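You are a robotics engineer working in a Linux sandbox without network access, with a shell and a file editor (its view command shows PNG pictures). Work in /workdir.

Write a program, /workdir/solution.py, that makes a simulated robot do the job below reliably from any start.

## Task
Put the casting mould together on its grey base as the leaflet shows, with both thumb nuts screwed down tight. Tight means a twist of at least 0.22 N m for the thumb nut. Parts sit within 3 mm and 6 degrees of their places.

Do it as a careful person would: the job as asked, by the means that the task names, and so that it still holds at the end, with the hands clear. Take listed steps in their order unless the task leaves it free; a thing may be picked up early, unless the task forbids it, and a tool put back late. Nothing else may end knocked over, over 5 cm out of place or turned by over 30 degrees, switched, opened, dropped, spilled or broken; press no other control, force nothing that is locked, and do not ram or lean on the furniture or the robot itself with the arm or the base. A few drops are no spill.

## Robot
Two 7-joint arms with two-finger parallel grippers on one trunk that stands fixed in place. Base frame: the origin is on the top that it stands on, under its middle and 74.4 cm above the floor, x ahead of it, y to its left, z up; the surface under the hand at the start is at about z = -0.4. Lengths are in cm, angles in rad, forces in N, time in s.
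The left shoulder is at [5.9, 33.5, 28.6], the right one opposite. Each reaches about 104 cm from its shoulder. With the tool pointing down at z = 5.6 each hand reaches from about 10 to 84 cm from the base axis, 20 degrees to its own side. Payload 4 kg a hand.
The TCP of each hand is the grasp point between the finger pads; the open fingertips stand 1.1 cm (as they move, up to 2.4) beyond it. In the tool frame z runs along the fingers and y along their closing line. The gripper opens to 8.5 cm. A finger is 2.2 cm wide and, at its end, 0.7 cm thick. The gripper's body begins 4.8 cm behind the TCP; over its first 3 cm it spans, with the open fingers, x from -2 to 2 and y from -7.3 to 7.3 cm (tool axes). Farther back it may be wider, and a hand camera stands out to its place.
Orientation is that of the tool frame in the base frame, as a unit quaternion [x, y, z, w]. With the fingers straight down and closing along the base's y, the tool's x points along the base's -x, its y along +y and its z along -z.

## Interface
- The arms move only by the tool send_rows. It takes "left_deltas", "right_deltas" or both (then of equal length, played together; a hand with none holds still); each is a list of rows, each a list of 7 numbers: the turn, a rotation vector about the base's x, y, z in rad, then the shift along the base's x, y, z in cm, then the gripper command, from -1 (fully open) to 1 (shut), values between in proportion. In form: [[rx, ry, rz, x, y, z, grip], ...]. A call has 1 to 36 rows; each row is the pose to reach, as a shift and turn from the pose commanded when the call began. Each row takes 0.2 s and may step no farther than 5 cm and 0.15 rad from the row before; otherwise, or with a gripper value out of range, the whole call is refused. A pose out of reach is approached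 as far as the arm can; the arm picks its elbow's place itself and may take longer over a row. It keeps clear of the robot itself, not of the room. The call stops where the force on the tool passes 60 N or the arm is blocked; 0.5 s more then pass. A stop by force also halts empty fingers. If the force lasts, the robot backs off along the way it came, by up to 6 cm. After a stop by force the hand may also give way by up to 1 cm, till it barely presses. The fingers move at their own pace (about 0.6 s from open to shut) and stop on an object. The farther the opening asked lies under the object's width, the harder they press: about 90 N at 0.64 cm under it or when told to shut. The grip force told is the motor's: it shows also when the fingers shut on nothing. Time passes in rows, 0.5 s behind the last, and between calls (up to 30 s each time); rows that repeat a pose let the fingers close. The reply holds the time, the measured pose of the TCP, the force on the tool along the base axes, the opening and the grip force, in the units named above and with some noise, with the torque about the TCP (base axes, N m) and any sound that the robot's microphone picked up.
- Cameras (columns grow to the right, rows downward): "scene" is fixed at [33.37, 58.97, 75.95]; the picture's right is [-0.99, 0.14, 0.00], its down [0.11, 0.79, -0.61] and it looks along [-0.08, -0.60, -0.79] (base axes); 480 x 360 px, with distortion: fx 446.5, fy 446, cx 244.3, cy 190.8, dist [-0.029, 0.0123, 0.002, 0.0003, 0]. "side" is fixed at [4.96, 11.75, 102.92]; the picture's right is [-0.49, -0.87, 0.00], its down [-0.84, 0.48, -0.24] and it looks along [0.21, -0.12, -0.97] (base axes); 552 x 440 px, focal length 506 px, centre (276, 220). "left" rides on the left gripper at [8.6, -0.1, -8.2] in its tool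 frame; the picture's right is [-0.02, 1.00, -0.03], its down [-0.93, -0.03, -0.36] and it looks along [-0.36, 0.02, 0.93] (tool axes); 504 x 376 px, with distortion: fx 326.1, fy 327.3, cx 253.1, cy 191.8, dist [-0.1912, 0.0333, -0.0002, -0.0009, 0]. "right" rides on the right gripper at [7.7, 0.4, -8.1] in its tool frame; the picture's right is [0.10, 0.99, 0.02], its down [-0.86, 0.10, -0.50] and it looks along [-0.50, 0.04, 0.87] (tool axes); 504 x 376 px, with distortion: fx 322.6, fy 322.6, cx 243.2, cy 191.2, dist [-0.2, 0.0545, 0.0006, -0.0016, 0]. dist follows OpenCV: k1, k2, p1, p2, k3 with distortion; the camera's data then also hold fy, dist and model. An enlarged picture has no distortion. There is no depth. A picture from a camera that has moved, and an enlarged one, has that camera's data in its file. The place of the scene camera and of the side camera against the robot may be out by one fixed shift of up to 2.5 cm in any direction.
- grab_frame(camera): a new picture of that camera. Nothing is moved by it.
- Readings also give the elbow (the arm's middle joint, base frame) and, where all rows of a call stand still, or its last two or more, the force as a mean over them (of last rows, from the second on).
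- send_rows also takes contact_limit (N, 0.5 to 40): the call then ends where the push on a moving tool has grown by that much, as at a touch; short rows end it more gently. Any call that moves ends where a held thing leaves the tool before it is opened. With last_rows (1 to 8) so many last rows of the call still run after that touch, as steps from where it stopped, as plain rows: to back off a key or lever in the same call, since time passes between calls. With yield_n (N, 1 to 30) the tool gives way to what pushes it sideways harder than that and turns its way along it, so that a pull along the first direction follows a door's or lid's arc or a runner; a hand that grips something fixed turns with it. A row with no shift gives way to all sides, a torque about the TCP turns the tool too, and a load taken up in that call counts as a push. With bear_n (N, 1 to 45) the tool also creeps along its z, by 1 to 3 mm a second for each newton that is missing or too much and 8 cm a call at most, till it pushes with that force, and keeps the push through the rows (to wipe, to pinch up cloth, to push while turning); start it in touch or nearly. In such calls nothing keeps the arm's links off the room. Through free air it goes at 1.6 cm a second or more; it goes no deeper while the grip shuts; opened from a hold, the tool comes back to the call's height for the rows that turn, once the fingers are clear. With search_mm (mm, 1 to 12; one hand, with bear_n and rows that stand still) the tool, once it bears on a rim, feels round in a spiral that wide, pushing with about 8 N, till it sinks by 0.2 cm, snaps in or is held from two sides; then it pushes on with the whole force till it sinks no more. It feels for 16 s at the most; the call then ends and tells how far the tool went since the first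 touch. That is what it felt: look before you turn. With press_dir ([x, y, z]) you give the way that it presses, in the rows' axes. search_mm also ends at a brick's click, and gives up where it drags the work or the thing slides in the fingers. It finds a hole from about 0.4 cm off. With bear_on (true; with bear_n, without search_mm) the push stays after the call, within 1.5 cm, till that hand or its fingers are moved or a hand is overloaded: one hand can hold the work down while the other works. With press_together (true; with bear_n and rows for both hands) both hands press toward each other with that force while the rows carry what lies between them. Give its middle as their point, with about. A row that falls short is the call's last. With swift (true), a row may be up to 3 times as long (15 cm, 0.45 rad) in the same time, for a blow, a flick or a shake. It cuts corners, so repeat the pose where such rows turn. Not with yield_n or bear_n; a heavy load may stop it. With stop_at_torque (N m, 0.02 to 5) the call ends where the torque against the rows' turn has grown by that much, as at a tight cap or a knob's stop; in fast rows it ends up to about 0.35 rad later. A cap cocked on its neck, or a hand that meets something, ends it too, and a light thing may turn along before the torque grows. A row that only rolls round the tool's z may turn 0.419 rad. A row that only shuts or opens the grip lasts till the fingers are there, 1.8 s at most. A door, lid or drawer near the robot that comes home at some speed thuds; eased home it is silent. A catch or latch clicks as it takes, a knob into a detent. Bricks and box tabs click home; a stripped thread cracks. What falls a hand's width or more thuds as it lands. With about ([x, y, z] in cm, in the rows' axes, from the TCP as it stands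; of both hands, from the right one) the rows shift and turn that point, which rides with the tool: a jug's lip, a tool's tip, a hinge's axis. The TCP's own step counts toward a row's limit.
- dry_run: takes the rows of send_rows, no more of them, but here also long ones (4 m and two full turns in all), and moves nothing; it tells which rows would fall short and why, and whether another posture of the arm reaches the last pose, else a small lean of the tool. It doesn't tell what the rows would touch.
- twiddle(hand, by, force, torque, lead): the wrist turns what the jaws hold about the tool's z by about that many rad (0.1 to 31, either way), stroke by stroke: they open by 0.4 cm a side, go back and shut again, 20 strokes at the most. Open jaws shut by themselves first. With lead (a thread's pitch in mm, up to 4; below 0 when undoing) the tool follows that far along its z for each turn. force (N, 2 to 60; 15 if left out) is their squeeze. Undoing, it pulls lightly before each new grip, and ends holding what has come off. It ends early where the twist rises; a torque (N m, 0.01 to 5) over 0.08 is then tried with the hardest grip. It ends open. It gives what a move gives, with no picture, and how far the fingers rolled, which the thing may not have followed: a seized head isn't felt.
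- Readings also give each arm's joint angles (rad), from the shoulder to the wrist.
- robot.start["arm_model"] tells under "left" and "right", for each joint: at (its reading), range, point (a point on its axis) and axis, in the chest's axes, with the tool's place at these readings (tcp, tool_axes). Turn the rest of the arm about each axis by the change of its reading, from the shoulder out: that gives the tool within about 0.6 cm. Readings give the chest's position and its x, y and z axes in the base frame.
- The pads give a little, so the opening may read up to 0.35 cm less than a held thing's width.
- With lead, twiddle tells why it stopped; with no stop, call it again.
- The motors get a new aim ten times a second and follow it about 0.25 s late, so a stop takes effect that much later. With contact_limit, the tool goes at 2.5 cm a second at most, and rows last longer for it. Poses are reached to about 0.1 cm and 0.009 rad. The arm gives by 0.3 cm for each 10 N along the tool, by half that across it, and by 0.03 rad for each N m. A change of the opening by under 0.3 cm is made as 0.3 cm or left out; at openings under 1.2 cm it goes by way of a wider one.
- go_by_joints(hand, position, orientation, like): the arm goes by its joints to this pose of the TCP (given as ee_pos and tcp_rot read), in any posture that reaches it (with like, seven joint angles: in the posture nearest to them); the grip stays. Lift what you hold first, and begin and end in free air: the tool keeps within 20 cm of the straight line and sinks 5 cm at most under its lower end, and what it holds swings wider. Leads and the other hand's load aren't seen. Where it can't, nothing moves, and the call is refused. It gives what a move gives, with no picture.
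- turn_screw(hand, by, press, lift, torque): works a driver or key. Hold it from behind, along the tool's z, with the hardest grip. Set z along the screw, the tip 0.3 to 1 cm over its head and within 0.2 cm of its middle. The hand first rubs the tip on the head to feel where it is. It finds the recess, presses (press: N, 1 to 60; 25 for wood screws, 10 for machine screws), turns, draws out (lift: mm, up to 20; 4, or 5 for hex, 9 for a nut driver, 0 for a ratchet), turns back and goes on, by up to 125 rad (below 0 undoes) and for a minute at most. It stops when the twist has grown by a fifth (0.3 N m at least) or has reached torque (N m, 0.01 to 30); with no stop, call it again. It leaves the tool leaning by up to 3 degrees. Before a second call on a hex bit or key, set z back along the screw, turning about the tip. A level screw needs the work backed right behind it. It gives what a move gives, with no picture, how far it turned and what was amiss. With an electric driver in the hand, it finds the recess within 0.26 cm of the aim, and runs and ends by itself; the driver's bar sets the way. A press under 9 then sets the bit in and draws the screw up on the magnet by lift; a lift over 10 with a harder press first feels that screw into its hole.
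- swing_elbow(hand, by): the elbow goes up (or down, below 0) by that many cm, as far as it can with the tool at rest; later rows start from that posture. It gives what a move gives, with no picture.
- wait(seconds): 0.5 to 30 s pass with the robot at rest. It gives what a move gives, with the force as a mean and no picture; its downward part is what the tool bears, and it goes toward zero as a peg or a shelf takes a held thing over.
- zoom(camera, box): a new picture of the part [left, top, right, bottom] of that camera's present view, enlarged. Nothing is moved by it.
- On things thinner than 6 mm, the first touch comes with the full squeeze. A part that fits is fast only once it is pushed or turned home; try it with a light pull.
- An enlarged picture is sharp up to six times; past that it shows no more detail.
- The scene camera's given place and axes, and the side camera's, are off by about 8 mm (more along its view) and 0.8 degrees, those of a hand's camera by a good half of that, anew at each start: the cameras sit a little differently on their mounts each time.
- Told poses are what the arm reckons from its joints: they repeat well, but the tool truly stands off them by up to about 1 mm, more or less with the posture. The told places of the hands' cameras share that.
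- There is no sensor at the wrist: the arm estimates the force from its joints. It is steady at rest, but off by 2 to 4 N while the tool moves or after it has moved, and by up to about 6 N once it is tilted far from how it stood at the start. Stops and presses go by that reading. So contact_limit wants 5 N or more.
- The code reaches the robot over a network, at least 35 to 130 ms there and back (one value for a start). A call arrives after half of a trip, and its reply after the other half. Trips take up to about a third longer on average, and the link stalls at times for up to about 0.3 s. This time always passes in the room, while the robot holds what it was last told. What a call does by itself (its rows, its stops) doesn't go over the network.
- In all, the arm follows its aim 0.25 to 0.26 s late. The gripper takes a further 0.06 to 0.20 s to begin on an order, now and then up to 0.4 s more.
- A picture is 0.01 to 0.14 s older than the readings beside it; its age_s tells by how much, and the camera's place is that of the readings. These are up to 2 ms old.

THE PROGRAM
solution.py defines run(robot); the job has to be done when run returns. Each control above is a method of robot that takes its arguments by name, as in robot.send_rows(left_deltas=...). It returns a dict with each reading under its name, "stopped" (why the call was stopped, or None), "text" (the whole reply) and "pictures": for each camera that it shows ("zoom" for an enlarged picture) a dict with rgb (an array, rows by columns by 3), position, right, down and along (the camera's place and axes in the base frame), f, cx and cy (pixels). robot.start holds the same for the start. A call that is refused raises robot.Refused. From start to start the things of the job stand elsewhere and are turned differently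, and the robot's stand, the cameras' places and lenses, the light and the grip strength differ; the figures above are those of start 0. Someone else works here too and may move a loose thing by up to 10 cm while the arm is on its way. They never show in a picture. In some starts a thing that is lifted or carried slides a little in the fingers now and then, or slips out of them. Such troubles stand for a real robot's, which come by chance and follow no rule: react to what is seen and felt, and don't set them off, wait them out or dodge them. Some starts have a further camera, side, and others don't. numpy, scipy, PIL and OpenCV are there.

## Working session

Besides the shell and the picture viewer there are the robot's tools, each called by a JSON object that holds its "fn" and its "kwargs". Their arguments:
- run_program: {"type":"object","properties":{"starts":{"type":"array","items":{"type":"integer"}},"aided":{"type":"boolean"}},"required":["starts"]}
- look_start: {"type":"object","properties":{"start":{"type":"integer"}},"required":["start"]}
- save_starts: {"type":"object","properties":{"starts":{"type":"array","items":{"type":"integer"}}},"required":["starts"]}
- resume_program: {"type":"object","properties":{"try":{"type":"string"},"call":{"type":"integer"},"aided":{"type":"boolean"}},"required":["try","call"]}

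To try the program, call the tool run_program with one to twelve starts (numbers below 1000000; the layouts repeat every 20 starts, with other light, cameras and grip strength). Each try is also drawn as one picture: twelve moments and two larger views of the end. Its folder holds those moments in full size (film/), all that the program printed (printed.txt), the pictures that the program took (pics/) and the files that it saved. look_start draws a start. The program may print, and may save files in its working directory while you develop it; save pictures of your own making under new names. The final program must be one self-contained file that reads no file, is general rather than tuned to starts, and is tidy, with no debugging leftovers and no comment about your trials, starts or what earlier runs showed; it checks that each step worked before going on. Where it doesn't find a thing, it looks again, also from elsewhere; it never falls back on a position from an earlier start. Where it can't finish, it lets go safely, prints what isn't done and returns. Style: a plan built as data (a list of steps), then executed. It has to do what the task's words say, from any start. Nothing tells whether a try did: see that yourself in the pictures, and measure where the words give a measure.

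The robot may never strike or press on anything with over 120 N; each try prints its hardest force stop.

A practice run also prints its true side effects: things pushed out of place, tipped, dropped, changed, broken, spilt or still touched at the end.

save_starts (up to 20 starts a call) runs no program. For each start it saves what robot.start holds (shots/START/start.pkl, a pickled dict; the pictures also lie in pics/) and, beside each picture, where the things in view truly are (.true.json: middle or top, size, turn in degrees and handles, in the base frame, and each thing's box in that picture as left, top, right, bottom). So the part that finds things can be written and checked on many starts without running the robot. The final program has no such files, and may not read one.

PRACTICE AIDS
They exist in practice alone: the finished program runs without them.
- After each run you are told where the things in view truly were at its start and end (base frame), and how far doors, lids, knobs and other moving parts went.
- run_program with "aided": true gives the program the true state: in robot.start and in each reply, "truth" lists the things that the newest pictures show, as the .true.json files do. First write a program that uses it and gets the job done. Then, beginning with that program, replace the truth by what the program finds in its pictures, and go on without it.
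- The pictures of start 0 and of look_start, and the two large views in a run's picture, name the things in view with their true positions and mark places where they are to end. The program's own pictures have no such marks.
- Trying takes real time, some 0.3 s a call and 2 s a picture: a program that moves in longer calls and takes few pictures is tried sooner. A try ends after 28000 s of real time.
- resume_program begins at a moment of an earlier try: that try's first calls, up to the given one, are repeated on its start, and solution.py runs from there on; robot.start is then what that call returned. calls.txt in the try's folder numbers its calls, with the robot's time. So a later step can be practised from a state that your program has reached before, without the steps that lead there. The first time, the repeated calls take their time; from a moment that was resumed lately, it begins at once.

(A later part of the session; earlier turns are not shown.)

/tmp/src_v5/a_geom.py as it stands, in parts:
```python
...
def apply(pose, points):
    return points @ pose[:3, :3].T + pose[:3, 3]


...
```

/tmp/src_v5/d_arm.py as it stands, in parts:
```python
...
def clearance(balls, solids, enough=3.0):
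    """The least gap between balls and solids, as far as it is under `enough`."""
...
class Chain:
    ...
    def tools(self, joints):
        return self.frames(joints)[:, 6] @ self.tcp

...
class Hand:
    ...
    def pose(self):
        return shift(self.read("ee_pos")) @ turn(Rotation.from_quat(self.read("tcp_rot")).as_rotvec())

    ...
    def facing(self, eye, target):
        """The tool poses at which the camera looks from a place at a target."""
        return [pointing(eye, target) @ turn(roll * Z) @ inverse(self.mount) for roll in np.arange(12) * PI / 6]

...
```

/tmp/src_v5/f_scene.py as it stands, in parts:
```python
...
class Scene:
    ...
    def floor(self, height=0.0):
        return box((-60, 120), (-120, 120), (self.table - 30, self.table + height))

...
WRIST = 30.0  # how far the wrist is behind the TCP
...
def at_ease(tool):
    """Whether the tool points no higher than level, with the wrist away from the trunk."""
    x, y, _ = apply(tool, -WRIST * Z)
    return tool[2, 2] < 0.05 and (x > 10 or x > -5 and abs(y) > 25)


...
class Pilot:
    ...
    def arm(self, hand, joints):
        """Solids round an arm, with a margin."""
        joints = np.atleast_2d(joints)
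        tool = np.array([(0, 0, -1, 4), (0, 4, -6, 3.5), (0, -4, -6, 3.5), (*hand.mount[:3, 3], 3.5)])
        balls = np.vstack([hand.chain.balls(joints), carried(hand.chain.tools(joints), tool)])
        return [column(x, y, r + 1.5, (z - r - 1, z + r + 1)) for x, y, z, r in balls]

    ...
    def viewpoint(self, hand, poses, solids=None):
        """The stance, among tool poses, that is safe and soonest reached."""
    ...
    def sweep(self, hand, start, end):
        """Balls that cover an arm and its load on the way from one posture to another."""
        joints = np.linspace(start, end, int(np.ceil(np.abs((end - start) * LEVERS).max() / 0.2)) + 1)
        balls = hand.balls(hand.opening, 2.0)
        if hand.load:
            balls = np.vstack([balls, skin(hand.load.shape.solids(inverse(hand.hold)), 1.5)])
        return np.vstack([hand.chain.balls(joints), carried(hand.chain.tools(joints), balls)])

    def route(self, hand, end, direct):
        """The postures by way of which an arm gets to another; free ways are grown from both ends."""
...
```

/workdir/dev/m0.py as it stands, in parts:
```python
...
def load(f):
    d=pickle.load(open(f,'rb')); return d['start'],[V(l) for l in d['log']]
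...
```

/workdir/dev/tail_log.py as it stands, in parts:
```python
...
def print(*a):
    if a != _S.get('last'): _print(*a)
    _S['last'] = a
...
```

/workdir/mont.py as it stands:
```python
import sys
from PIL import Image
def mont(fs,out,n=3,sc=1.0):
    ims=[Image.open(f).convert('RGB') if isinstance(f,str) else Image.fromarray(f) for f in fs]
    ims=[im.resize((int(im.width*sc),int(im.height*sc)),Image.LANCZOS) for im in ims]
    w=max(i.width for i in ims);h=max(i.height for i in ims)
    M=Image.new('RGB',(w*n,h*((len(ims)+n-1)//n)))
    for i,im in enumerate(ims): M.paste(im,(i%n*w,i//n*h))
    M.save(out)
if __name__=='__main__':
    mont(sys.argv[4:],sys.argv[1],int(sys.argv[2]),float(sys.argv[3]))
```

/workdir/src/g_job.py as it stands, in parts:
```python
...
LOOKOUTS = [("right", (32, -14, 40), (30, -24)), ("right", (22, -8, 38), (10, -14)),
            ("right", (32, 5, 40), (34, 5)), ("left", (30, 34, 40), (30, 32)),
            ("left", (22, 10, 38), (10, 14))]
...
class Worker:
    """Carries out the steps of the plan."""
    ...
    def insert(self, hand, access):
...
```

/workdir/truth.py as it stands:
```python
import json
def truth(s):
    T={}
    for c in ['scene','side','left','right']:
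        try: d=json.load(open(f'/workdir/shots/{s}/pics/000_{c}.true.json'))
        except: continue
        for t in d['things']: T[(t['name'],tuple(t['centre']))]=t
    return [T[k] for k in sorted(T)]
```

```bash
cd /workdir && sed -n 380,740p src/g_job.py
```

```text
# ---------------------------------------------------------------- the work

# Where a part is tried in turn, round the place at which it should go in.
PROBES = [(0, 0), (0, 0), (0.06, 0), (-0.06, 0), (0, 0.06), (0, -0.06), *circle(0.12, count=8)]
ATTITUDES = [turn(vector) for vector in (0 * X, PI * X, PI / 2 * X, -PI / 2 * X, PI / 2 * Y, -PI / 2 * Y)]
TRIES = 12
HOLDING_FORCE = 20
FREE_TWIST, SNUG_TWIST = 0.07, 0.13  # N m
# Single readings of the twist scatter widely. A nut is tight when, for so many readings, their mean is this high.
TIGHT = [(8, 0.55), (24, 0.45), (64, 0.34)]
# A weak grip slips before that. A nut is tight as well if, in so many strokes, its ridges force the fingers apart.
SLIPS, RIDGE = 3, 0.08


def firm(twists):
    return any(sum(twists[-count:]) > count * mean for count, mean in TIGHT)


class Worker:
    """Carries out the steps of the plan."""

    def __init__(self, robot):
        readings = dict(robot.start)
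        self.hands = [Hand(robot, name, readings) for name in HANDS]
        self.scene = Scene(self.hands)
        self.pilot = Pilot(self.hands, self.scene)
        self.eyes = Eyes(self.hands, self.scene, self.pilot)

    def carry_out(self, step):
        """Works at a step, again and again after setbacks; tells whether it got done."""
        last = None
        for _ in range(TRIES):
            try:
                for hand in sorted(self.hands, key=lambda hand: bool(hand.load)):
                    hand.leave()
                for hand in self.hands if isinstance(last, Refusal) else ():
                    self.pilot.park(hand)
                step.action(self, *step.arguments)
                return True
            except Setback as setback:
                print(f"{step.what}: {setback}")
                last = setback
        return False

    def look_over(self):
        self.eyes.survey()

    def take_stock(self, kind):
        """Looks for the mould and for the parts of a kind, as far as their places are in doubt."""
        scene = self.scene
        if scene.base.astray:
            self.eyes.find_mould()
        for part in scene.strays(kind):
            if part.missed < 2:
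                self.eyes.search(part)
        if scene.base.astray:
            raise Setback("the mould was not found")

    def fill_seats(self, kind, seats):
        """Fits all parts of a kind."""
        scene, rise = self.scene, kind.entry * self.scene.scale + 1.5
        for _ in range(8 * len(seats)):
            self.take_stock(kind)
            places = [scene.base.pose @ seat for seat in scene.open_seats(kind)]
            if not places:
                return
            if hand := next((hand for hand in self.hands if hand.load), None):
                self.place(hand, places, rise)
            else:
                self.fetch(kind, places, rise)
        raise Setback(f"no grip on a {kind.name} served")

    def fetch(self, kind, places, rise):
        """Takes up a part, a fallen one first; one that can't be gripped where it lies is pushed free."""
        loose = self.scene.loose(kind)
        fallen = [part for part in loose if not self.eyes.stands(part)]
        for parts in filter(None, (fallen, [part for part in loose if part not in fallen])):
            if grasp := (self.pilot.grasp(parts, places, rise, TILTS[:1] if kind is NUT else TILTS)
                         or self.pilot.grasp(parts, self.scene.spots(parts[0]), 3.0) or self.pilot.salvage(parts)):
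                return self.pick(grasp)
            if shove := self.pilot.shove(parts[0]):
                return self.push(parts[0], shove)
        for part in loose:
            part.astray = True
        raise Setback(f"a {kind.name} can't be reached" if loose else f"no {kind.name} was found")

    def place(self, hand, places, rise):
        """Fits the held part; one that can't go in as it is held is put down or passed on instead."""
        pilot, part = self.pilot, hand.load
        hand.attempts += 1
        if hand.attempts > 3:
            self.put_aside(hand)
        elif (part.kind is not NUT or hand.hold[2, 2] < -0.995) and (access := pilot.put(hand, places, rise)):
            self.insert(hand, access)
        elif access := pilot.put(hand, self.scene.spots(part), 3.0):
            self.set_down(hand, access)
        elif meeting := pilot.meeting(hand, places, rise):
            self.hand_over(hand, meeting)
        else:
            self.put_aside(hand)

    def push(self, part, shove):
        hand = shove.hand
        hand.grip(0)
        self.pilot.enter(hand, shove.access)
        hand.move(shove.access.gate, 1.8)
        part.astray = True
        hand.sink(shove.access.place @ shift(-fingertip(0) * Z), 0.3)
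        hand.sink(shift(SHOVE_LENGTH * shove.way) @ hand.pose, 0.3, -shove.way)
        hand.move(shift(-0.8 * shove.way) @ hand.pose)
        hand.leave()

    def pick(self, grasp):
        hand, part, access = grasp.hand, grasp.part, grasp.access
        part.pose = access.place
        hand.grip(WIDEST)
        self.pilot.enter(hand, access)
        self.eyes.check_loose(hand, part, 0.6)
        hand.grip(grasp.width + GAPE)
        hand.move(shift(3 * access.way) @ part.pose @ grasp.grip, 1.8)
        self.eyes.check_loose(hand, part, 0.3)
        part.astray = True
        self.take(grasp)
        part.astray = False
        hand.leave()

    def take(self, grasp):
        """Brings the open fingers round a part and shuts them on it."""
        hand, part = grasp.hand, grasp.part
        goal = part.pose @ grasp.grip
        hand.sink(goal, 0.3, grasp.access.way)
        if distance(hand.pose, goal) > 0.45:
            raise Setback(f"the fingers met something on the way to a {part.kind.name}")
        hand.grip(0)
        if not hand.feels(grasp.width):
            hand.asked = min(max(grasp.width, hand.opening) + GAPE, WIDEST)
            raise Setback(f"the fingers missed a {part.kind.name}")
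        hand.load, hand.hold, hand.width, hand.attempts = part, grasp.grip, grasp.width, 0

    def hand_over(self, giver, meeting):
        grasp, part = meeting.take, giver.load
        taker = grasp.hand
        self.pilot.enter(giver, meeting.give)
        taker.grip(WIDEST)
        self.pilot.join(taker, grasp.access)
        giver.move(meeting.give.place @ giver.hold, 1.8)
        self.eyes.sight_spot(giver, None, 0.7)
        taker.grip(grasp.width + GAPE)
        taker.move(part.pose @ grasp.grip @ shift(-4 * Z), 1.8)
        self.eyes.sight_spot(giver, None, 0.3)
        self.take(grasp)
        self.release(giver)
        giver.leave()
        taker.leave()

    def lower(self, hand, access, entry, sight):
        """Lowers the held part into the place that sight() gives, and feels round where it catches."""
        part = hand.load
        self.pilot.enter(hand, access)
        self.pilot.watch(hand, part, hand.hold)
        height, misses = entry * self.scene.scale, 0
        hand.move(raised(sight(0.7), height + 1.2) @ hand.hold, 1.0)
        while misses < len(PROBES):
            place = moved(sight(0.3), np.r_[PROBES[misses], 0, 0, 0, 0])
            hand.move(raised(place, height + 0.6) @ hand.hold, 0.3)
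            hand.sink(raised(place, -0.3) @ hand.hold, 0.16)
            reached = part.pose[2, 3] - place[2, 3]
            if reached < min(0.15 + 0.06 * misses, 0.28):
                return
            misses, height = 0 if reached < height - 0.3 else misses + 1, reached
            hand.move(raised(hand.pose, 1.0), 0.5)
        raise Setback(f"a {part.kind.name} does not go in")

    def release(self, hand):
        hand.load = None
        hand.grip(hand.opening + 1.0)

    def set_down(self, hand, access):
        entry = hand.load.kind.plate * (RACK_TOP - RACK_FLOOR)
        self.lower(hand, access, entry, lambda slack: self.eyes.sight_spot(hand, access.place, slack))
        hand.load.pose = access.place
        self.release(hand)
        hand.leave()

    def put_aside(self, hand):
        """Puts the held part down by feel, on whichever face the grip allows, to be looked at anew."""
        part = hand.load
        for attitude in ATTITUDES:
            if access := self.pilot.put(hand, self.scene.spots(part, attitude), 3.0):
                self.pilot.enter(hand, access)
                hand.move(access.gate, 0.5, contact_limit=8)
                hand.sink(raised(access.place, -0.3) @ hand.hold, 0.16)
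                part.astray = True
                self.release(hand)
                return hand.leave()
        raise Setback(f"there is no place to put a {part.kind.name} down")

    def insert(self, hand, access):
        part, seat = hand.load, inverse(self.scene.base.pose) @ access.place
        self.lower(hand, access, part.kind.entry, lambda slack: self.eyes.sight_seat(hand, seat, slack))
        part.astray = True
        if part.kind is NUT:
            hand.load = None
            hand.twist(2 * PI, FREE_TWIST, PITCH * self.scene.scale)
        else:
            self.release(hand)
        hand.move(raised(hand.pose, 3), 1)
        self.eyes.check_seated(hand, part)
        hand.leave()

    def reach_nut(self, nut, grasp=None):
        """Brings a hand over a nut on its stud; gives the grasp."""
        grasp = grasp or cheapest(g for hand in self.hands for g in self.pilot.picks(hand, nut, NUT.pinches[0], 0))
        if not grasp:
            raise Setback("a thumb nut can't be reached")
        grasp.hand.width = grasp.width
        grasp.hand.grip(grasp.width + GAPE)
        self.pilot.enter(grasp.hand, grasp.access)
        return grasp

    def inspect_nut(self, nut):
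        """Looks at a nut with both cameras; gives the grasp and the gap under the nut."""
        grasp = self.reach_nut(nut)
        self.pilot.watch(grasp.hand, nut, grasp.grip)
        return grasp, self.eyes.check_nut(grasp.hand, nut)

    def spin_nut(self, grasp, way, torque):
        """Screws a nut down by so many cm; tells whether the twist rose to the torque before that."""
        hand, middle, pitch = grasp.hand, (grasp.part.pose @ grasp.grip)[:3, 3], PITCH * self.scene.scale
        hand.sink(shift(middle) @ turn(yaw_of(hand.pose @ DOWN) * Z) @ DOWN, 0.3)
        held = hand.twist(2 * PI * way / pitch, torque, pitch)
        hand.leave()
        return held

    def run_down(self, gap):
        """Runs both nuts down to that gap, or till they resist: one tightened alone would lever the collar up."""
        self.fill_seats(NUT, seats_of(NUT))
        for nut in self.scene.all_of(NUT):
            for torque in (FREE_TWIST, FREE_TWIST, SNUG_TWIST):
                grasp, way = self.inspect_nut(nut)
                held = self.spin_nut(grasp, way - gap, torque)
                if self.eyes.check_nut(grasp.hand, nut) < (0.2 if held else 0.1):
                    break
            else:
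                raise Setback("a thumb nut does not go down")

    def hold_down(self, hand, access):
        """Presses shut fingers on the base, so that the mould can't turn along with a nut."""
        over = access.place @ shift(-fingertip(0) * Z)
        hand.move(access.gate, 1.5)
        hand.sink(over, 0.3, access.way)
        hand.sink(raised(hand.pose, -1.2), 0.12)
        if distance(hand.pose, raised(over, -0.5)) > 0.6:
            raise Setback("the fingers did not come to rest on the base")
        hand.send(np.zeros((8, 6)), bear_n=HOLDING_FORCE, press_dir=[0, 0, -1], bear_on=True)

    def stroke(self, grasp, twists):
        """Turns a nut with the hardest grip, and adds what is felt to the twists; tells whether the grip slipped."""
        hand, nut = grasp.hand, grasp.part
        place = shift(difference(grasp.access.place, nut.pose)[:3]) @ grasp.access.place
        hand.sink(place @ grasp.grip, 0.3)
        hand.grip(0)
        openings = [hand.opening]
        for roll in np.linspace(0, STROKE, 17)[1:]:
            if firm(twists) or not hand.feels(grasp.width):
                break
            hand.move(place @ turn(-roll * Z) @ grasp.grip)
            twists.append(hand.read("ft_torque")[2])
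            openings.append(hand.opening)
        hand.grip(grasp.width + GAPE)
        hand.move(raised(hand.pose, 2.5), 1)
        hand.move(raised(place, 3) @ grasp.grip)
        return max(openings - np.minimum.accumulate(openings)) > RIDGE

    def tighten(self, index):
        """Turns a nut till it is tight, while the other hand steadies the base."""
        self.fill_seats(NUT, seats_of(NUT))
        nut, planned, twists, slips = self.scene.all_of(NUT)[index], self.scene.base.pose, [], 0
        if not (team := self.pilot.team(nut)):
            raise Setback("a thumb nut can't be reached")
        hand, helper = team.grasp.hand, self.pilot.other(team.grasp.hand)
        self.reach_nut(nut, team.grasp)
        if team.brace:
            helper.grip(0)
            self.pilot.join(helper, team.brace)
        self.eyes.check_nut(hand, nut)
        if distance(planned, self.scene.base.pose) + 12 * angle(planned, self.scene.base.pose) > 0.8:
            raise Setback("the mould has moved")
        if team.brace:
            self.hold_down(helper, team.brace)
        for _ in range(14):
            slips += self.stroke(team.grasp, twists)
            if firm(twists) or slips == SLIPS:
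                return
            self.eyes.check_nut(hand, nut)
        raise Setback("a thumb nut does not get tight")

    def check_nuts(self):
        """Looks whether the nuts have come to rest on the collar."""
        self.fill_seats(NUT, seats_of(NUT))
        for nut in self.scene.all_of(NUT):
            grasp, gap = self.inspect_nut(nut)
            grasp.hand.leave()
            if gap > 0.2:
                raise Setback("a thumb nut is stuck above the collar")

    def stand_back(self):
        for hand in self.hands:
            if hand.load:
                self.put_aside(hand)
        for hand in self.hands:
            self.pilot.park(hand)


# ---------------------------------------------------------------- the plan
# A seat is (x, y, z, yaw) in the base's frame, in the kit's proportions.

Step = namedtuple("Step", "what action arguments", defaults=((),))
STAND_BACK = Step("take the hands clear", Worker.stand_back)
PLAN = [
    Step("look over the table", Worker.look_over),
    Step("set the square cores on their pegs", Worker.fill_seats,
         (SQUARE_CORE, [(i * CORE_AT, -i * CORE_AT, CORE_HALF, 0) for i in BOTH])),
    Step("set the round cores on their pegs", Worker.fill_seats,
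         (ROUND_CORE, [(i * CORE_AT, i * CORE_AT, CORE_HALF, 0) for i in BOTH])),
    Step("stand the posts in their sockets", Worker.fill_seats,
         (POST, [(i * POST_AT, j * POST_AT, 1.5, 0) for i in BOTH for j in BOTH])),
    Step("slide the walls into the posts", Worker.fill_seats,
         (WALL, [(0, i * POST_AT, 2, 0) for i in BOTH] + [(i * POST_AT, 0, 2, PI / 2) for i in BOTH])),
    Step("hang the blue divider in the walls", Worker.fill_seats, (BLUE_DIVIDER, [(0, 0, 2, 0)])),
    Step("cross it with the yellow divider", Worker.fill_seats, (YELLOW_DIVIDER, [(0, 0, 2, PI / 2)])),
    Step("lay the collar over the studs", Worker.fill_seats, (COLLAR, [(0, 0, WALL_TOP + 0.4, 0)])),
    Step("start the thumb nuts on the studs", Worker.fill_seats,
         (NUT, [(i * STUD_X, 0, COLLAR_TOP + NUT_HALF + NUT_TRAVEL, 0) for i in BOTH])),
    Step("run both nuts down to the collar", Worker.run_down, (0.05,)),
    Step("draw both nuts snug", Worker.run_down, (-0.15,)),
    Step("tighten the first nut", Worker.tighten, (0,)),
    Step("tighten the second nut", Worker.tighten, (1,)),
    Step("try that the first nut still holds", Worker.tighten, (0,)),
    Step("see that both nuts are down on the collar", Worker.check_nuts),
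    STAND_BACK,
]


def seats_of(kind):
    return next(step.arguments[1] for step in PLAN if step.arguments[:1] == (kind,))


def run(robot):
    worker = Worker(robot)
    for index, step in enumerate(PLAN):
        if not worker.carry_out(step):
            worker.carry_out(STAND_BACK)
            print("Not done: " + "; ".join(rest.what for rest in PLAN[index:]))
            return
    print("The mould is put together, with both thumb nuts tight.")
```

```bash
cd /workdir && cat dev/tl3.py; echo ------; cat dev/env.py; echo ------; cat dev/tail_log.py
```

```text
import sys; sys.path.insert(0,'dev')
from env import *
from multiprocessing import Pool
D=pickle.load(open('dev/mats.pkl','rb'))
def model():
    frames=[(0,0.375,0.5,0.375),(0.238,0.116,0.11,0.087),(0.238,0.117,0.056,0.063)]
    return stood_up([row for x,y,a,b in frames for row in rim(rectangle(a,b)+(x,y),0,0.012,flat=True)]),[]
def one(run):
    w,S,stops=survey_of(run); mat,edges,(foot,mid)=D[run]; pics=list(itertools.chain(*stops[:4])); t=time.time()
    sh=Shape(*model(),41.5); fields=[spread(sharp_lines(p.rgb),8) for p in pics]
    shifts=np.array([(x,y,0) for x in np.arange(-2,9,0.5) for y in np.arange(-20,35,0.5)])@mat[:3,:3].T; R=[]
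    for yaw in np.arange(-0.2,0.21,0.04):
        P=mat@turn((yaw-PI/2)*Z)@turn(-0.5*X)
        sc=np.zeros(len(shifts))
        for p,f in zip(pics,fields):
            pts=apply(P,sh.points[::3]); tg=sh.tangents[::3]@P[:3,:3].T
            A=pts[None]+shifts[:,None]; px=p.project(A); d=p.project(A+0.1*tg)-px; n=unit(d[...,::-1]*(1,-1))
            sc+=((lookup(f,px)*doubled(n.reshape(-1,2)).reshape(n.shape)).sum(-1)*p.contains(px,1)).sum(1)
        R.append((sc.max(),shift(shifts[sc.argmax()])@P))
    s0,P=max(R,key=lambda r:r[0]); t=time.time()-t
    F=[(fit(Shape(*model(),W),P,pics,(1,1,0.5,0.08,0.0,0.04),pivot=shift(P[:3,3])@turn(yaw_of(P)*Z)),W) for W in (39,40,41,42,43,44)]
    f,W=max(F,key=lambda a:a[0].support); Q=inverse(mat)@f.pose
    return '%s k %.2f W %d sup %s xyz %s yaw %.2f tilt %.2f old %s %.1f t %.1f'%(run[9:],S['scale'],W,' '.join('%d'%(100*a[0].support) for a in F),Q[:3,3].round(1),yaw_of(Q)+PI/2,np.arccos(Q[2,2]),foot,mid,t)
with Pool(2) as p:
    for r in p.imap(one,SURVEYS[:20:2]+SURVEYS[17:18]): print(r)
------
import os
os.environ['OMP_NUM_THREADS']=os.environ['OPENBLAS_NUM_THREADS']='1'
import sys,glob,pickle,time; sys.path.insert(0,'/workdir')
for _f in sorted(glob.glob('/workdir/src/*.py')): exec(compile(open(_f).read(),_f,'exec'))
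from truth import truth
from mont import mont
np.set_printoptions(suppress=True,linewidth=160,precision=3)
def overlay(shape,pose,p,others=(),im=None):
    t=Trace(shape,pose,p,others,pose)
    if im is None: im=cv2.resize(p.rgb.clip(0,255).astype(np.uint8),None,fx=2,fy=2,interpolation=cv2.INTER_CUBIC)
    for u,w in zip(t.pixels,t.weights): cv2.circle(im,tuple(((u*2+.5)*16).astype(int)),24,(255,0,0) if w==1 else (255,255,0),-1,cv2.LINE_AA,4)
    return im
def wire(im,p,b,col=(255,0,0),k=2):
    o=rectangle(b.half[0],b.half[1],b.corner); o=np.r_[o,o[:1]]
    L=[apply(b.pose,np.c_[o,np.full(len(o),z)]) for z in (-b.half[2],b.half[2])]
    segs=[(l[i],l[i+1]) for l in L for i in range(len(o)-1)]+[(L[0][i],L[1][i]) for i in range(0,len(o),1 if not b.corner else 3)]
    for a,c in segs:
        P=np.linspace(a,c,12); P=P[((P-p.eye)@p.pose[:3,2])>2]
        if len(P)>1: cv2.polylines(im,[np.clip(p.project(P)*k+.5*(k-1),-9999,9999).astype(np.int32)],False,col,1,cv2.LINE_AA)
    return im
def load7(s):
    CAL=pickle.load(open('/workdir/dev/cal2.pkl','rb'))
    D=pickle.load(open(f'/workdir/runs/007_start{s}/data.pkl','rb')); B,k,C,W=CAL[s]
    class R: start=pickle.load(open(f'/workdir/shots/{s}/start.pkl','rb'))
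    H={h:Hand(R,h,R.start) for h in HANDS}
    def mk(d,h):
        H[h].correction,H[h].balance=C[h],90/W[h]; p=Picture(d,H[h]); H[h].correct(p); p.fingers=[b.at(H[h].tool_in(p)) for b in finger_boxes(8.5)]; return p
    return B,k,H,[[mk(d,h) for d in L] for h,tag,L in D if tag=='survey'],R.start
from PIL import Image
def pic_of(run,f):
    p=Picture.__new__(Picture); p.raw=np.array(Image.open(sorted(glob.glob(f'/workdir/runs/{run}/pics/*_zoom.png'),key=lambda n:int(n.split('/')[-1].split('_')[0]))[f['z']]).convert('RGB')); p.rgb=(p.raw*f['balance']).astype(np.float32)
    p.pose,p.told,p.focal,p.centre,p.lens,p.size=f['cam'],f['told'],f['focal'],f['centre'],np.zeros(5),np.array(p.raw.shape[1::-1]); p.fingers=[Box(*b) for b in f['fingers']]; return p
import json
def zoom_files(run): return sorted(glob.glob(f'/workdir/runs/{run}/pics/*_zoom.png'),key=lambda n:int(n.split('/')[-1].split('_')[0]))
def worker_of(run,S):
    class R: start=pickle.load(open(f'/workdir/runs/{run}/start.pkl','rb'))
    w=Worker(R); sc=w.scene; sc.table,sc.scale=S['table'],S['scale']; sc.furnish(*S['mat'])
    if 'slots' in S: a,b=max(itertools.combinations(S['slots'],2),key=lambda p:distance(*p)); x,y=difference(a,b)[:2]; S['rack']=shift(a[0,3]+x/2,a[1,3]+y/2,sc.table)@turn(np.arctan2(-x,y)*Z)
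    sc.rack=Part(None,Shape(*rack_model(),sc.scale),S['rack'])
    sc.base=Part(None,Shape(*base_model(),sc.scale),S['base'],None,S['lost']); sc.shapes={kind:Shape(*kind.model(),sc.scale) for kind in KINDS}; K={k.name:k for k in KINDS}
    sc.parts=[Part(K[n],sc.shapes[K[n]],*rest) for n,*rest in S['parts']]
    for h,d in zip(w.hands,S['hands']):
        h.__dict__.update(d); h.load=sc.parts[d['load']-1] if d['load'] else None; h.readings.update(S['readings']); h.aim=h.pose
    return w
def snaps(run): return sorted(int(f.split('_')[-1][:-4]) for f in glob.glob(f'/workdir/runs/{run}/snap_*.pkl'))
def pk(run,name): return pickle.load(open(f'/workdir/runs/{run}/{name}.pkl','rb'))
def zoom_pic(run,z,hand):
    f=zoom_files(run)[z]; d=json.load(open(f[:-3]+'json')); d['rgb']=np.array(Image.open(f).convert('RGB'))
    p=Picture(d,hand); hand.correct(p); p.fingers=[b.at(hand.tool_in(p)) for b in finger_boxes(8.5)]; return p
def stray_truth(D):
    name=D['state']['parts'][D['part']][0]; known=[p[1][:3,3] for p in D['state']['parts'] if p[0]==name and not p[3]]
    return [t for t in D.get('truth') or [] if t['name']==name and all(np.linalg.norm(k-t['centre'])>0.8 for k in known)]
def lead_cases(runs='021_*'):
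    for f in sorted(glob.glob(f'/workdir/runs/{runs}/leads_*.pkl'),key=lambda f:(f.split('/')[-2],int(f.split('_')[-1][:-4]))):
        yield f.split('/')[-2],int(f.split('_')[-1][:-4]),pickle.load(open(f,'rb'))
def survey_of(run,calibrated=True):
    S=pk(run,'snap_%d'%snaps(run)[0])
    class R: start=pickle.load(open(f'/workdir/runs/{run}/start.pkl','rb'))
    w=Worker(R)
    for h,d in zip(w.hands,S['hands']):
        if calibrated: h.correction,h.balance=d['correction'],d['balance']
    fs=zoom_files(run); stops=[]
    for i,name in enumerate(['right']*3+['left']*2):
        hand=w.hands[HANDS.index(name)]; stops.append([])
        for f in fs[4*i:4*i+4]:
            d=json.load(open(f[:-3]+'json')); d['rgb']=np.array(Image.open(f).convert('RGB'))
            p=Picture(d,hand); hand.correct(p); p.fingers=[b.at(hand.tool_in(p)) for b in finger_boxes(8.5)]; stops[-1].append(p)
    return w,S,stops
SURVEYS='018_start0 018_start1 018_start2 018_start3 018_start4 021_start5 018_start6 021_start7 021_start8 021_start9 021_start10 021_start11 024_start12 024_start13 024_start14 037_start35 024_start16 024_start17 024_start18 037_start19 037_start25 037_start30 037_start31 037_start32 037_start34'.split()
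------


# ======== DEV ONLY
import pickle, traceback, sys, os, time
np.set_printoptions(suppress=True, linewidth=200, precision=3)
_S = dict(n=0, t=0.0, k=0, W=None, keep=[])
def log(*a): open('log.txt', 'a').write('%d %.0f ' % (_S['n'], _S['t']) + ' '.join(map(str, a)) + '\n')
def f2(v, d=2): return ','.join(('%.' + str(d) + 'f') % x for x in np.ravel(v))
_call = Hand.call
def _logged(self, control, **a):
    _S['n'] += 1
    try: r = _call(self, control, **a)
    except Exception as e:
        log('RAISED', control, f2(self.pose[:3, 3]), 'w %.2f' % self.opening); raise
    _S['t'] = r.get('t', _S['t']); _S['stopped'] = r['stopped']
    if control == 'zoom' and 'truth' in r: _S['truths'] = _S.get('truths', [])[-2:] + [r['truth']]
    if control == 'zoom': _S['z'] = _S.get('z', -1) + 1; return r
    o = {k: v for k, v in a.items() if k not in ('hand', 'position', 'orientation', 'like') and 'deltas' not in k}
    rows = a.get(self.name + '_deltas')
    extra = [l for l in r['text'].split('\n') if not l.startswith(('left_', 'right_', 't:', 'chest')) and l.strip()]
    log(' ', self.name[0].upper(), control[:5], ('%dx %s' % (len(rows), f2(rows[-1][3:6]))) if rows else '', o or '', '->', f2(self.pose[:3, 3]),
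        'F', f2(self.read('contact_force'), 0), 'w %.2f g %.0f' % (self.opening, self.read('grasp_force')),
        ('q ' + f2(self.joints) + ' dq %.2f' % np.abs(self.joints - a['like']).max()) if 'like' in a else '', 'T ' + f2(self.read('ft_torque')) if o else '', ' | '.join(extra)[:700])
    return r
Hand.call = _logged
def _overlay(shape, pose, p, others, text, pre='o'):
    t = Trace(shape, pose, p, others, pose); im = np.ascontiguousarray(p.raw.copy())
    for u, w in zip(t.pixels, t.weights): cv2.circle(im, tuple((u * 16).astype(int)), 14, (255, 0, 0) if w == 1 else (0, 255, 0), -1, cv2.LINE_AA, 4)
    cv2.putText(im, text, (4, 18), 0, .6, (255, 255, 0), 2)
    _S['k'] += 1; cv2.imwrite(pre + '%04d_%03d.jpg' % (_S['n'], _S['k']), im[..., ::-1], [1, 85])
_pinit = Picture.__init__
def _pinit2(self, *a, **k): _pinit(self, *a, **k); self.z = _S.get('z', -1)
Picture.__init__ = _pinit2
_winit = Worker.__init__
RESUME = None
def _winit2(self, robot):
    _S['W'] = self
    if RESUME:
        class R: start = pickle.load(open('/workdir/runs/%s/start.pkl' % RESUME[0], 'rb'))
        _winit(self, R); _restore(self, pickle.load(open('/workdir/runs/%s/snap_%d.pkl' % RESUME, 'rb'))); _S['n'] = RESUME[1]; self.eyes.survey = lambda: None
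        for h in self.hands: h.robot = robot
    else: R = robot; _winit(self, robot)
    pickle.dump(dict(R.start), open('start.pkl', 'wb'))
Worker.__init__ = _winit2
_fit = fit
def fit(shape, pose, pictures, slack, others=(), pivot=None):
    f = _fit(shape, pose, pictures, slack, others, pivot); fr = sys._getframe(1)
    if fr.f_code.co_name == 'refit': fr = fr.f_back
    fn = fr.f_code.co_name
    if fn in ('spot', 'spot_base', '<listcomp>', 'calibrate', 'tumble', 'snap', '__init__', '<genexpr>'): return f
    sc = _S['W'].scene; name = next((k.name for k, s in sc.shapes.items() if s is shape), 'M').split()[-1]
    d = difference(pose, f.pose); R = pivot[:3, :3] if fn == 'check_held' and pivot is not None else np.eye(3) if name == 'M' else pose[:3, :3]
    log('fit', fn.replace('mould_pictures', pictures[0].hand.name[0]), name, '%.2f/%.2f' % (f.support, f.share), 'd', f2(d[:3] @ R * 100, 0), f2(d[3:] @ R * 1000, 0))
    for p in pictures: _overlay(shape, f.pose, p, others, '%d %s %.2f' % (_S['n'], name, f.support))
    _S['keep'].append(dict(n=_S['n'], name=next((k.name for k, s in sc.shapes.items() if s is shape), 'M'), fn=fn, prior=pose, pose=f.pose, slack=slack, pivot=pivot, others=[tuple(b) for b in others], scale=sc.scale, support=f.support,
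        pics=[dict(z=p.z, cam=p.pose, told=p.told, focal=p.focal, centre=p.centre, fingers=[tuple(b) for b in p.fingers], balance=p.hand.balance, tool=p.hand.tool_in(p)) for p in pictures]))
    return f
_sink = Hand.sink
def _sink2(self, goal, *a, **k):
    r = _sink(self, goal, *a, **k); log('SINK', f2(difference(goal, self.pose)[:3] * 100, 0), 'stop' if _S['stopped'] else '', 'F', f2(self.read('contact_force'), 0)); return r
Hand.sink = _sink2
def _gs(g): return 'none' if not g else '%s cost %.2f (%.2f) tilt %.0f w %.1f from %s' % (g.hand.name, g.cost, g.access.cost, np.degrees(np.arccos(np.clip(-g.grip[2, 2], -1, 1))), g.width, f2(g.access.place[:3, 3], 1))
def _wrap(cls, name, text):
    old = getattr(cls, name)
    def new(self, *a, **k):
        t = time.process_time(); r = old(self, *a, **k); log(text(self, r, *a), 'cpu %.1f' % (time.process_time() - t)); return r
    setattr(cls, name, new)
def _ps(P): return 'none' if P is None else f2(P[:3, 3]) + ' up ' + f2(P[2, :3])
_wrap(Pilot, 'grasp', lambda s, g, parts, *a: 'GRASP %s %s' % (parts[0].kind.name, _gs(g)))
_wrap(Pilot, 'salvage', lambda s, g, parts, *a: 'SALVAGE %s %s' % (parts[0].kind.name, _gs(g)))
_wrap(Pilot, 'team', lambda s, t, *a: 'TEAM ' + ('%s %.1f brace %s' % (_gs(t.grasp), t.cost, t.brace and f2(t.brace.place[:3, 3], 1)) if t else 'none'))
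_wrap(Worker, 'stroke', lambda s, r, g, tw: 'STROKE %s n %d mean %.2f: %s' % (r, len(tw), np.mean(tw[-16:] or 0), f2(np.array(tw[-16:]) * 10, 0)))
_wrap(Pilot, 'put', lambda s, r, *a: 'PUT ' + ('%.2f %s' % (r.cost, f2(r.place[:3, 3], 1)) if r else 'none'))
_wrap(Pilot, 'meeting', lambda s, r, *a: 'MEET ' + ('%.2f %s' % (r.cost, _gs(r.take)) if r else 'none'))
_wrap(Pilot, 'shove', lambda s, r, *a: 'SHOVE ' + ('%.2f %s %s way %s' % (r.cost, r.hand.name, f2(r.access.place[:3, 3], 1), f2(r.way[:2])) if r else 'none'))
_wrap(Eyes, 'confirm', lambda s, r, *a: 'CONFIRM %s' % _ps(r))
_wrap(Eyes, 'find_mould', lambda s, r: 'MOULD %s %s yaw %.2f' % (not s.scene.base.astray, f2(s.scene.base.pose[:2, 3]), yaw_of(s.scene.base.pose)))
_wrap(Eyes, 'spot_rack', lambda s, r, *a: 'RACK off %s' % f2(s.scene.rack.pose[:2, 3] - np.mean([p.pose[:2, 3] for p in s.scene.parts if p.kind.plate], 0)))
_wrap(Worker, 'put_aside', lambda *a: 'ASIDE')
_wrap(Eyes, 'check_nut', lambda s, r, *a: 'NUTGAP %.3f' % r)
def _pd(p): return dict(z=p.z, cam=p.pose, told=p.told, focal=p.focal, centre=p.centre, fingers=[tuple(b) for b in p.fingers], balance=p.hand.balance, tool=p.hand.tool_in(p))
_leads = Eyes.leads
def _leads2(self, part, backdrops, guesses):
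    t = time.process_time(); r = _leads(self, part, backdrops, guesses)
    if not backdrops: return r
    pickle.dump(dict(state=_state(), part=self.scene.parts.index(part), place=backdrops[0].place, pics=[_pd(b.picture) for b in backdrops], guesses=guesses, result=[tuple(l) for l in r], truth=sum(_S.get('truths', []), [])), open('views_%d.pkl' % _S['n'], 'wb'))
    log('LEADS', part.kind.name, f2(backdrops[0].place[:2], 0) + ':', *(('%.2f' % r[0].merit, f2(r[0].pose[:3, 3], 0)) if r else ()), 'cpu %.1f' % (time.process_time() - t))
    if r and guesses:
        for b in backdrops: _overlay(part.shape, r[0].pose, b.picture, b.solids, '%d confirm %.2f' % (_S['n'], r[0].merit), 'c')
    return r
Eyes.leads = _leads2
def _state():
    w = _S['W']; sc = w.scene
    return dict(hands=[dict(correction=h.correction, balance=h.balance, hold=h.hold, width=h.width, asked=h.asked, load=h.load and sc.parts.index(h.load) + 1) for h in w.hands], readings={k: v for k, v in w.hands[0].readings.items() if k.startswith(HANDS)},
        table=sc.table, scale=sc.scale, base=sc.base.pose, lost=sc.base.astray, mat=_S.get('mat'), rack=sc.rack.pose, parts=[(p.kind.name, p.pose, p.seat, p.astray) for p in sc.parts])
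def _restore(w, S):
    sc = w.scene; sc.table, sc.scale = S['table'], S['scale']; sc.furnish(*S['mat'])
    if 'slots' in S: a,b=max(itertools.combinations(S['slots'],2),key=lambda p:distance(*p)); x,y=difference(a,b)[:2]; S['rack']=shift(a[0,3]+x/2,a[1,3]+y/2,sc.table)@turn(np.arctan2(-x,y)*Z)
    sc.rack = Part(None, Shape(*rack_model(), sc.scale), S['rack'])
    sc.base = Part(None, Shape(*base_model(), sc.scale), S['base'], None, S['lost']); sc.shapes = {kind: Shape(*kind.model(), sc.scale) for kind in KINDS}; K = {k.name: k for k in KINDS}
    sc.parts = [Part(K[n], sc.shapes[K[n]], *rest) for n, *rest in S['parts']]
    for h, d in zip(w.hands, S['hands']):
        h.__dict__.update(d); h.load = sc.parts[d['load'] - 1] if d['load'] else None; h.readings.update(S['readings']); h.aim = h.pose
_stock = Worker.take_stock
def _stock2(self, kind):
    pickle.dump(_state(), open('snap_%d.pkl' % _S['n'], 'wb')); _stock(self, kind)
Worker.take_stock = _stock2
_route = Pilot.route
def _route2(self, *a):
    t = time.process_time(); r = _route(self, *a)
    if r: log('ROUTE', len(r), 'cpu %.1f' % (time.process_time() - t))
    return r
Pilot.route = _route2
_spot = Eyes.spot
def _spot2(self, kind, stops, *a, **k):
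    t = time.process_time(); r = _spot(self, kind, stops, *a, **k)
    log('SPOT', kind.name, [f2(p.pose[:3, 3], 1) for p in self.scene.loose(kind)], 'k %.4f table %.2f cpu %.1f' % (self.scene.scale, self.scene.table, time.process_time() - t)); return r
Eyes.spot = _spot2
_furnish = Scene.furnish
def _furnish2(self, *a): _furnish(self, *a); _S['mat'] = a; log('FURNISH', *map(f2, a[1:]))
Scene.furnish = _furnish2
_survey = Eyes.survey
def _survey2(self):
    _survey(self); pickle.dump(dict(mat=_S['mat'], nuts=[p.pose[:2, 3] for p in self.scene.loose(NUT)]), open('layout.pkl', 'wb'))
Eyes.survey = _survey2
_sinit = Setback.__init__
def _sinit2(self, *a): _sinit(self, *a); log('SETBACK', *a)
Setback.__init__ = _sinit2
_print = print
def print(*a):
    if a != _S.get('last'): _print(*a)
    _S['last'] = a
_run = run
def run(robot):
    try: _run(robot)
    except Exception: log(traceback.format_exc()); print('EXC', traceback.format_exc()[-120:])
    pickle.dump(_S['keep'], open('fits.pkl', 'wb')); log('END cpu %.0f' % time.process_time())
```

```bash
cd /workdir && head -c 3000 runs/037_start27/log.txt; cat > dev/t27.py <<'E'
import sys; sys.path.insert(0,'dev')
from env import *
class R: start=pickle.load(open('runs/037_start27/start.pkl','rb'))
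w=Worker(R); P=w.pilot; L,H=w.hands
def setq(h,q):
    T=h.chain.tools(q[None])[0]
    h.readings[h.name+'_joint angles']=q; h.readings[h.name+'_ee_pos']=T[:3,3]; h.readings[h.name+'_tcp_rot']=Rotation.from_matrix(T[:3,:3]).as_quat()
print(L.joints,L.pose[:3,3])
for name,eye,target in LOOKOUTS[:3]:
    s=P.viewpoint(H,H.facing(np.array(eye,float),np.array((*target,0.))))
    print(s.cost,s.joints,s.pose[:3,3],at_ease(s.pose),apply(s.pose,-WRIST*Z))
    solids=w.scene.solids()+P.arm(L,L.joints)+[w.scene.floor(7)]
    print([round(clearance(P.sweep(H,a,b),solids,5),2) for a,b in ((H.joints,H.joints),(s.joints,s.joints),(H.joints,s.joints))])
    print([round(clearance(P.sweep(H,H.joints,s.joints),[so],5),1) for so in solids])
    try: print(P.route(H,s.joints,True))
    except Refusal as e: print(e)
    setq(H,s.joints)
E
python3 dev/t27.py
```

```text
0 0 FURNISH -36.00,45.00 3.00,15.00
1 5   R go_by   -> 29.73,-19.54,30.54 F -0,-0,-1 w 8.53 g 0 q -0.41,-0.27,-0.56,2.07,-0.34,1.14,1.11 dq 0.06  
5 5 SETBACK the right arm found no free way
6 13   L go_by   -> 22.33,58.15,41.88 F -0,1,-2 w 8.53 g 0 q -0.94,-0.10,0.05,1.60,0.00,1.55,2.48 dq 0.06  
7 16   R go_by   -> 33.55,-21.18,41.80 F 0,-0,-1 w 8.53 g 0 q 0.38,-0.10,-0.02,1.60,-0.01,1.54,1.12 dq 0.02  
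8 19   R go_by   -> 29.70,-19.53,30.58 F 1,-1,-1 w 8.53 g 0 q -0.40,-0.27,-0.56,2.07,-0.34,1.14,1.11 dq 0.06  
12 19 SETBACK the right arm found no free way
13 27   R go_by   -> 33.57,-21.19,41.84 F 0,-0,-1 w 8.53 g 0 q 0.36,-0.10,-0.03,1.60,-0.01,1.55,1.12 dq 0.04  
14 30   R go_by   -> 29.73,-19.52,30.56 F 0,1,-2 w 8.53 g 0 q -0.41,-0.27,-0.57,2.07,-0.33,1.14,1.11 dq 0.05  
18 30 SETBACK the right arm found no free way
19 38   R go_by   -> 33.61,-21.19,41.80 F 0,-0,-2 w 8.53 g 0 q 0.36,-0.10,-0.03,1.60,-0.01,1.55,1.11 dq 0.04  
20 41   R go_by   -> 29.72,-19.54,30.53 F 2,-1,-1 w 8.53 g 0 q -0.41,-0.27,-0.57,2.07,-0.33,1.15,1.11 dq 0.05  
24 41 SETBACK the right arm found no free way
25 50   R go_by   -> 33.59,-21.19,41.85 F 0,0,-2 w 8.53 g 0 q 0.38,-0.10,-0.02,1.60,-0.00,1.55,1.11 dq 0.02  
26 52   R go_by   -> 29.74,-19.50,30.60 F 1,-0,-1 w 8.53 g 0 q -0.41,-0.27,-0.57,2.07,-0.33,1.15,1.10 dq 0.05  
30 52 SETBACK the right arm found no free way
31 60   R go_by   -> 33.60,-21.21,41.82 F 0,0,-2 w 8.53 g 0 q 0.35,-0.10,-0.04,1.60,-0.01,1.55,1.11 dq 0.05  
32 63   R go_by   -> 29.68,-19.52,30.55 F 2,-0,-1 w 8.53 g 0 q -0.41,-0.27,-0.57,2.07,-0.33,1.14,1.11 dq 0.05  
36 63 SETBACK the right arm found no free way
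37 71   R go_by   -> 33.60,-21.20,41.84 F 0,0,0 w 8.53 g 0 q 0.37,-0.10,-0.02,1.60,-0.01,1.55,1.11 dq 0.03  
38 74   R go_by   -> 29.69,-19.51,30.57 F 2,0,-1 w 8.53 g 0 q -0.41,-0.27,-0.56,2.07,-0.34,1.14,1.11 dq 0.05  
42 74 SETBACK the right arm found no free way
43 81   R go_by   -> 33.64,-21.21,41.87 F -0,1,-2 w 8.53 g 0 q 0.38,-0.10,-0.01,1.59,-0.01,1.55,1.11 dq 0.02  
44 84   R go_by   -> 29.69,-19.50,30.52 F 0,-0,0 w 8.53 g 0 q -0.41,-0.27,-0.57,2.07,-0.33,1.14,1.11 dq 0.06  
48 84 SETBACK the right arm found no free way
49 93   R go_by   -> 33.54,-21.21,41.84 F 0,-0,-1 w 8.53 g 0 q 0.37,-0.10,-0.02,1.60,-0.01,1.55,1.11 dq 0.03  
50 96   R go_by   -> 29.71,-19.52,30.59 F 1,-0,-1 w 8.53 g 0 q -0.41,-0.27,-0.57,2.07,-0.33,1.14,1.11 dq 0.05  
54 96 SETBACK the right arm found no free way
55 105   R go_by   -> 33.60,-21.20,41.84 F 1,0,-2 w 8.53 g 0 q 0.37,-0.10,-0.03,1.60,-0.00,1.55,1.11 dq 0.03  
56 108   R go_by   -> 29.73,-19.53,30.53 F 1,-1,-1 w 8.53 g 0 q -0.41,-0.27,-0.57,2.07,-0.34,1.14,1.11 dq 0.05  
60 108 SETBACK the right arm found no free way
61 116   R go_by   -> 33.61,-21.17,41.89 F -1,1,-1 w 8.53 g 0 q 0.37,-0.10,-0.02,1.60,-0.01,1.55,1.11 dq 0.03  
62 119   R go_by   -> 29.71,-19.55,30.58 F 2,-1,-0 w 8.53 g 0 q -0.41,-0.27,-0.57,2.07,-0.34,1.15,1.11 dq 0.05  
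66 119 SETBACK the right arm found no free way
67 127   R go_b[ 0.155  0.351 -0.501  1.4    0.168  1.433  2.485] [44.42 11.97 33.03]
1.1175772487696358 [-0.461 -0.278 -0.6    2.069 -0.351  1.152  1.135] [ 29.723 -19.525  30.57 ] True [ 25.372 -25.063  59.732]
[np.float64(-15.37), np.float64(3.23), np.float64(-15.37)]
[5, 5, 5, 5, 5, 5, 5, 5, 5, 5, 5, 5, np.float64(-15.4), 5, 5, 5, 5, 5, 5, 5, 5, 5, 5, 5, 5, 5, 5, 5, 5, 5, 5, 5, 5, 5, 5, 5, 5, 5, 5, 5, 5, 5, 5, 5, 5]
[]
0.8585143790309356 [ 0.642  0.512  0.     1.619 -0.296  1.757  2.616] [22.23  -9.675 26.965] True [43.147 -4.796 47.911]
[np.float64(3.23), np.float64(3.81), np.float64(-1.42)]
[5, 5, 5, 5, 5, 5, 5, 5, 5, 5, 5, 5, np.float64(-1.4), 5, 5, 5, 5, 5, 5, 5, 5, 5, 5, 5, 5, 5, 5, 5, 5, 5, 5, 5, 5, 5, 5, 5, 5, 5, 5, 5, 5, 5, np.float64(4.1), 5, 5]
the right arm found no free way
0.30861744508134425 [ 0.639  0.518  0.     1.291 -0.376  1.543  2.15 ] [35.632  3.295 29.582] True [46.836 -2.111 56.881]
[np.float64(3.81), np.float64(-3.01), np.float64(-3.01)]
[5, 5, 5, 5, 5, 5, 5, 5, 5, 5, 5, 5, np.float64(3.8), 5, 5, 5, 5, 5, 5, 5, 5, np.float64(3.0), 5, 5, 5, 5, 5, 5, 5, 5, 5, 5, 5, 5, np.float64(3.8), np.float64(3.1), np.float64(1.5), np.float64(1.2), np.float64(1.2), np.float64(0.1), np.float64(-1.3), np.float64(2.9), np.float64(-3.0), np.float64(0.3), 5]
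[]
```

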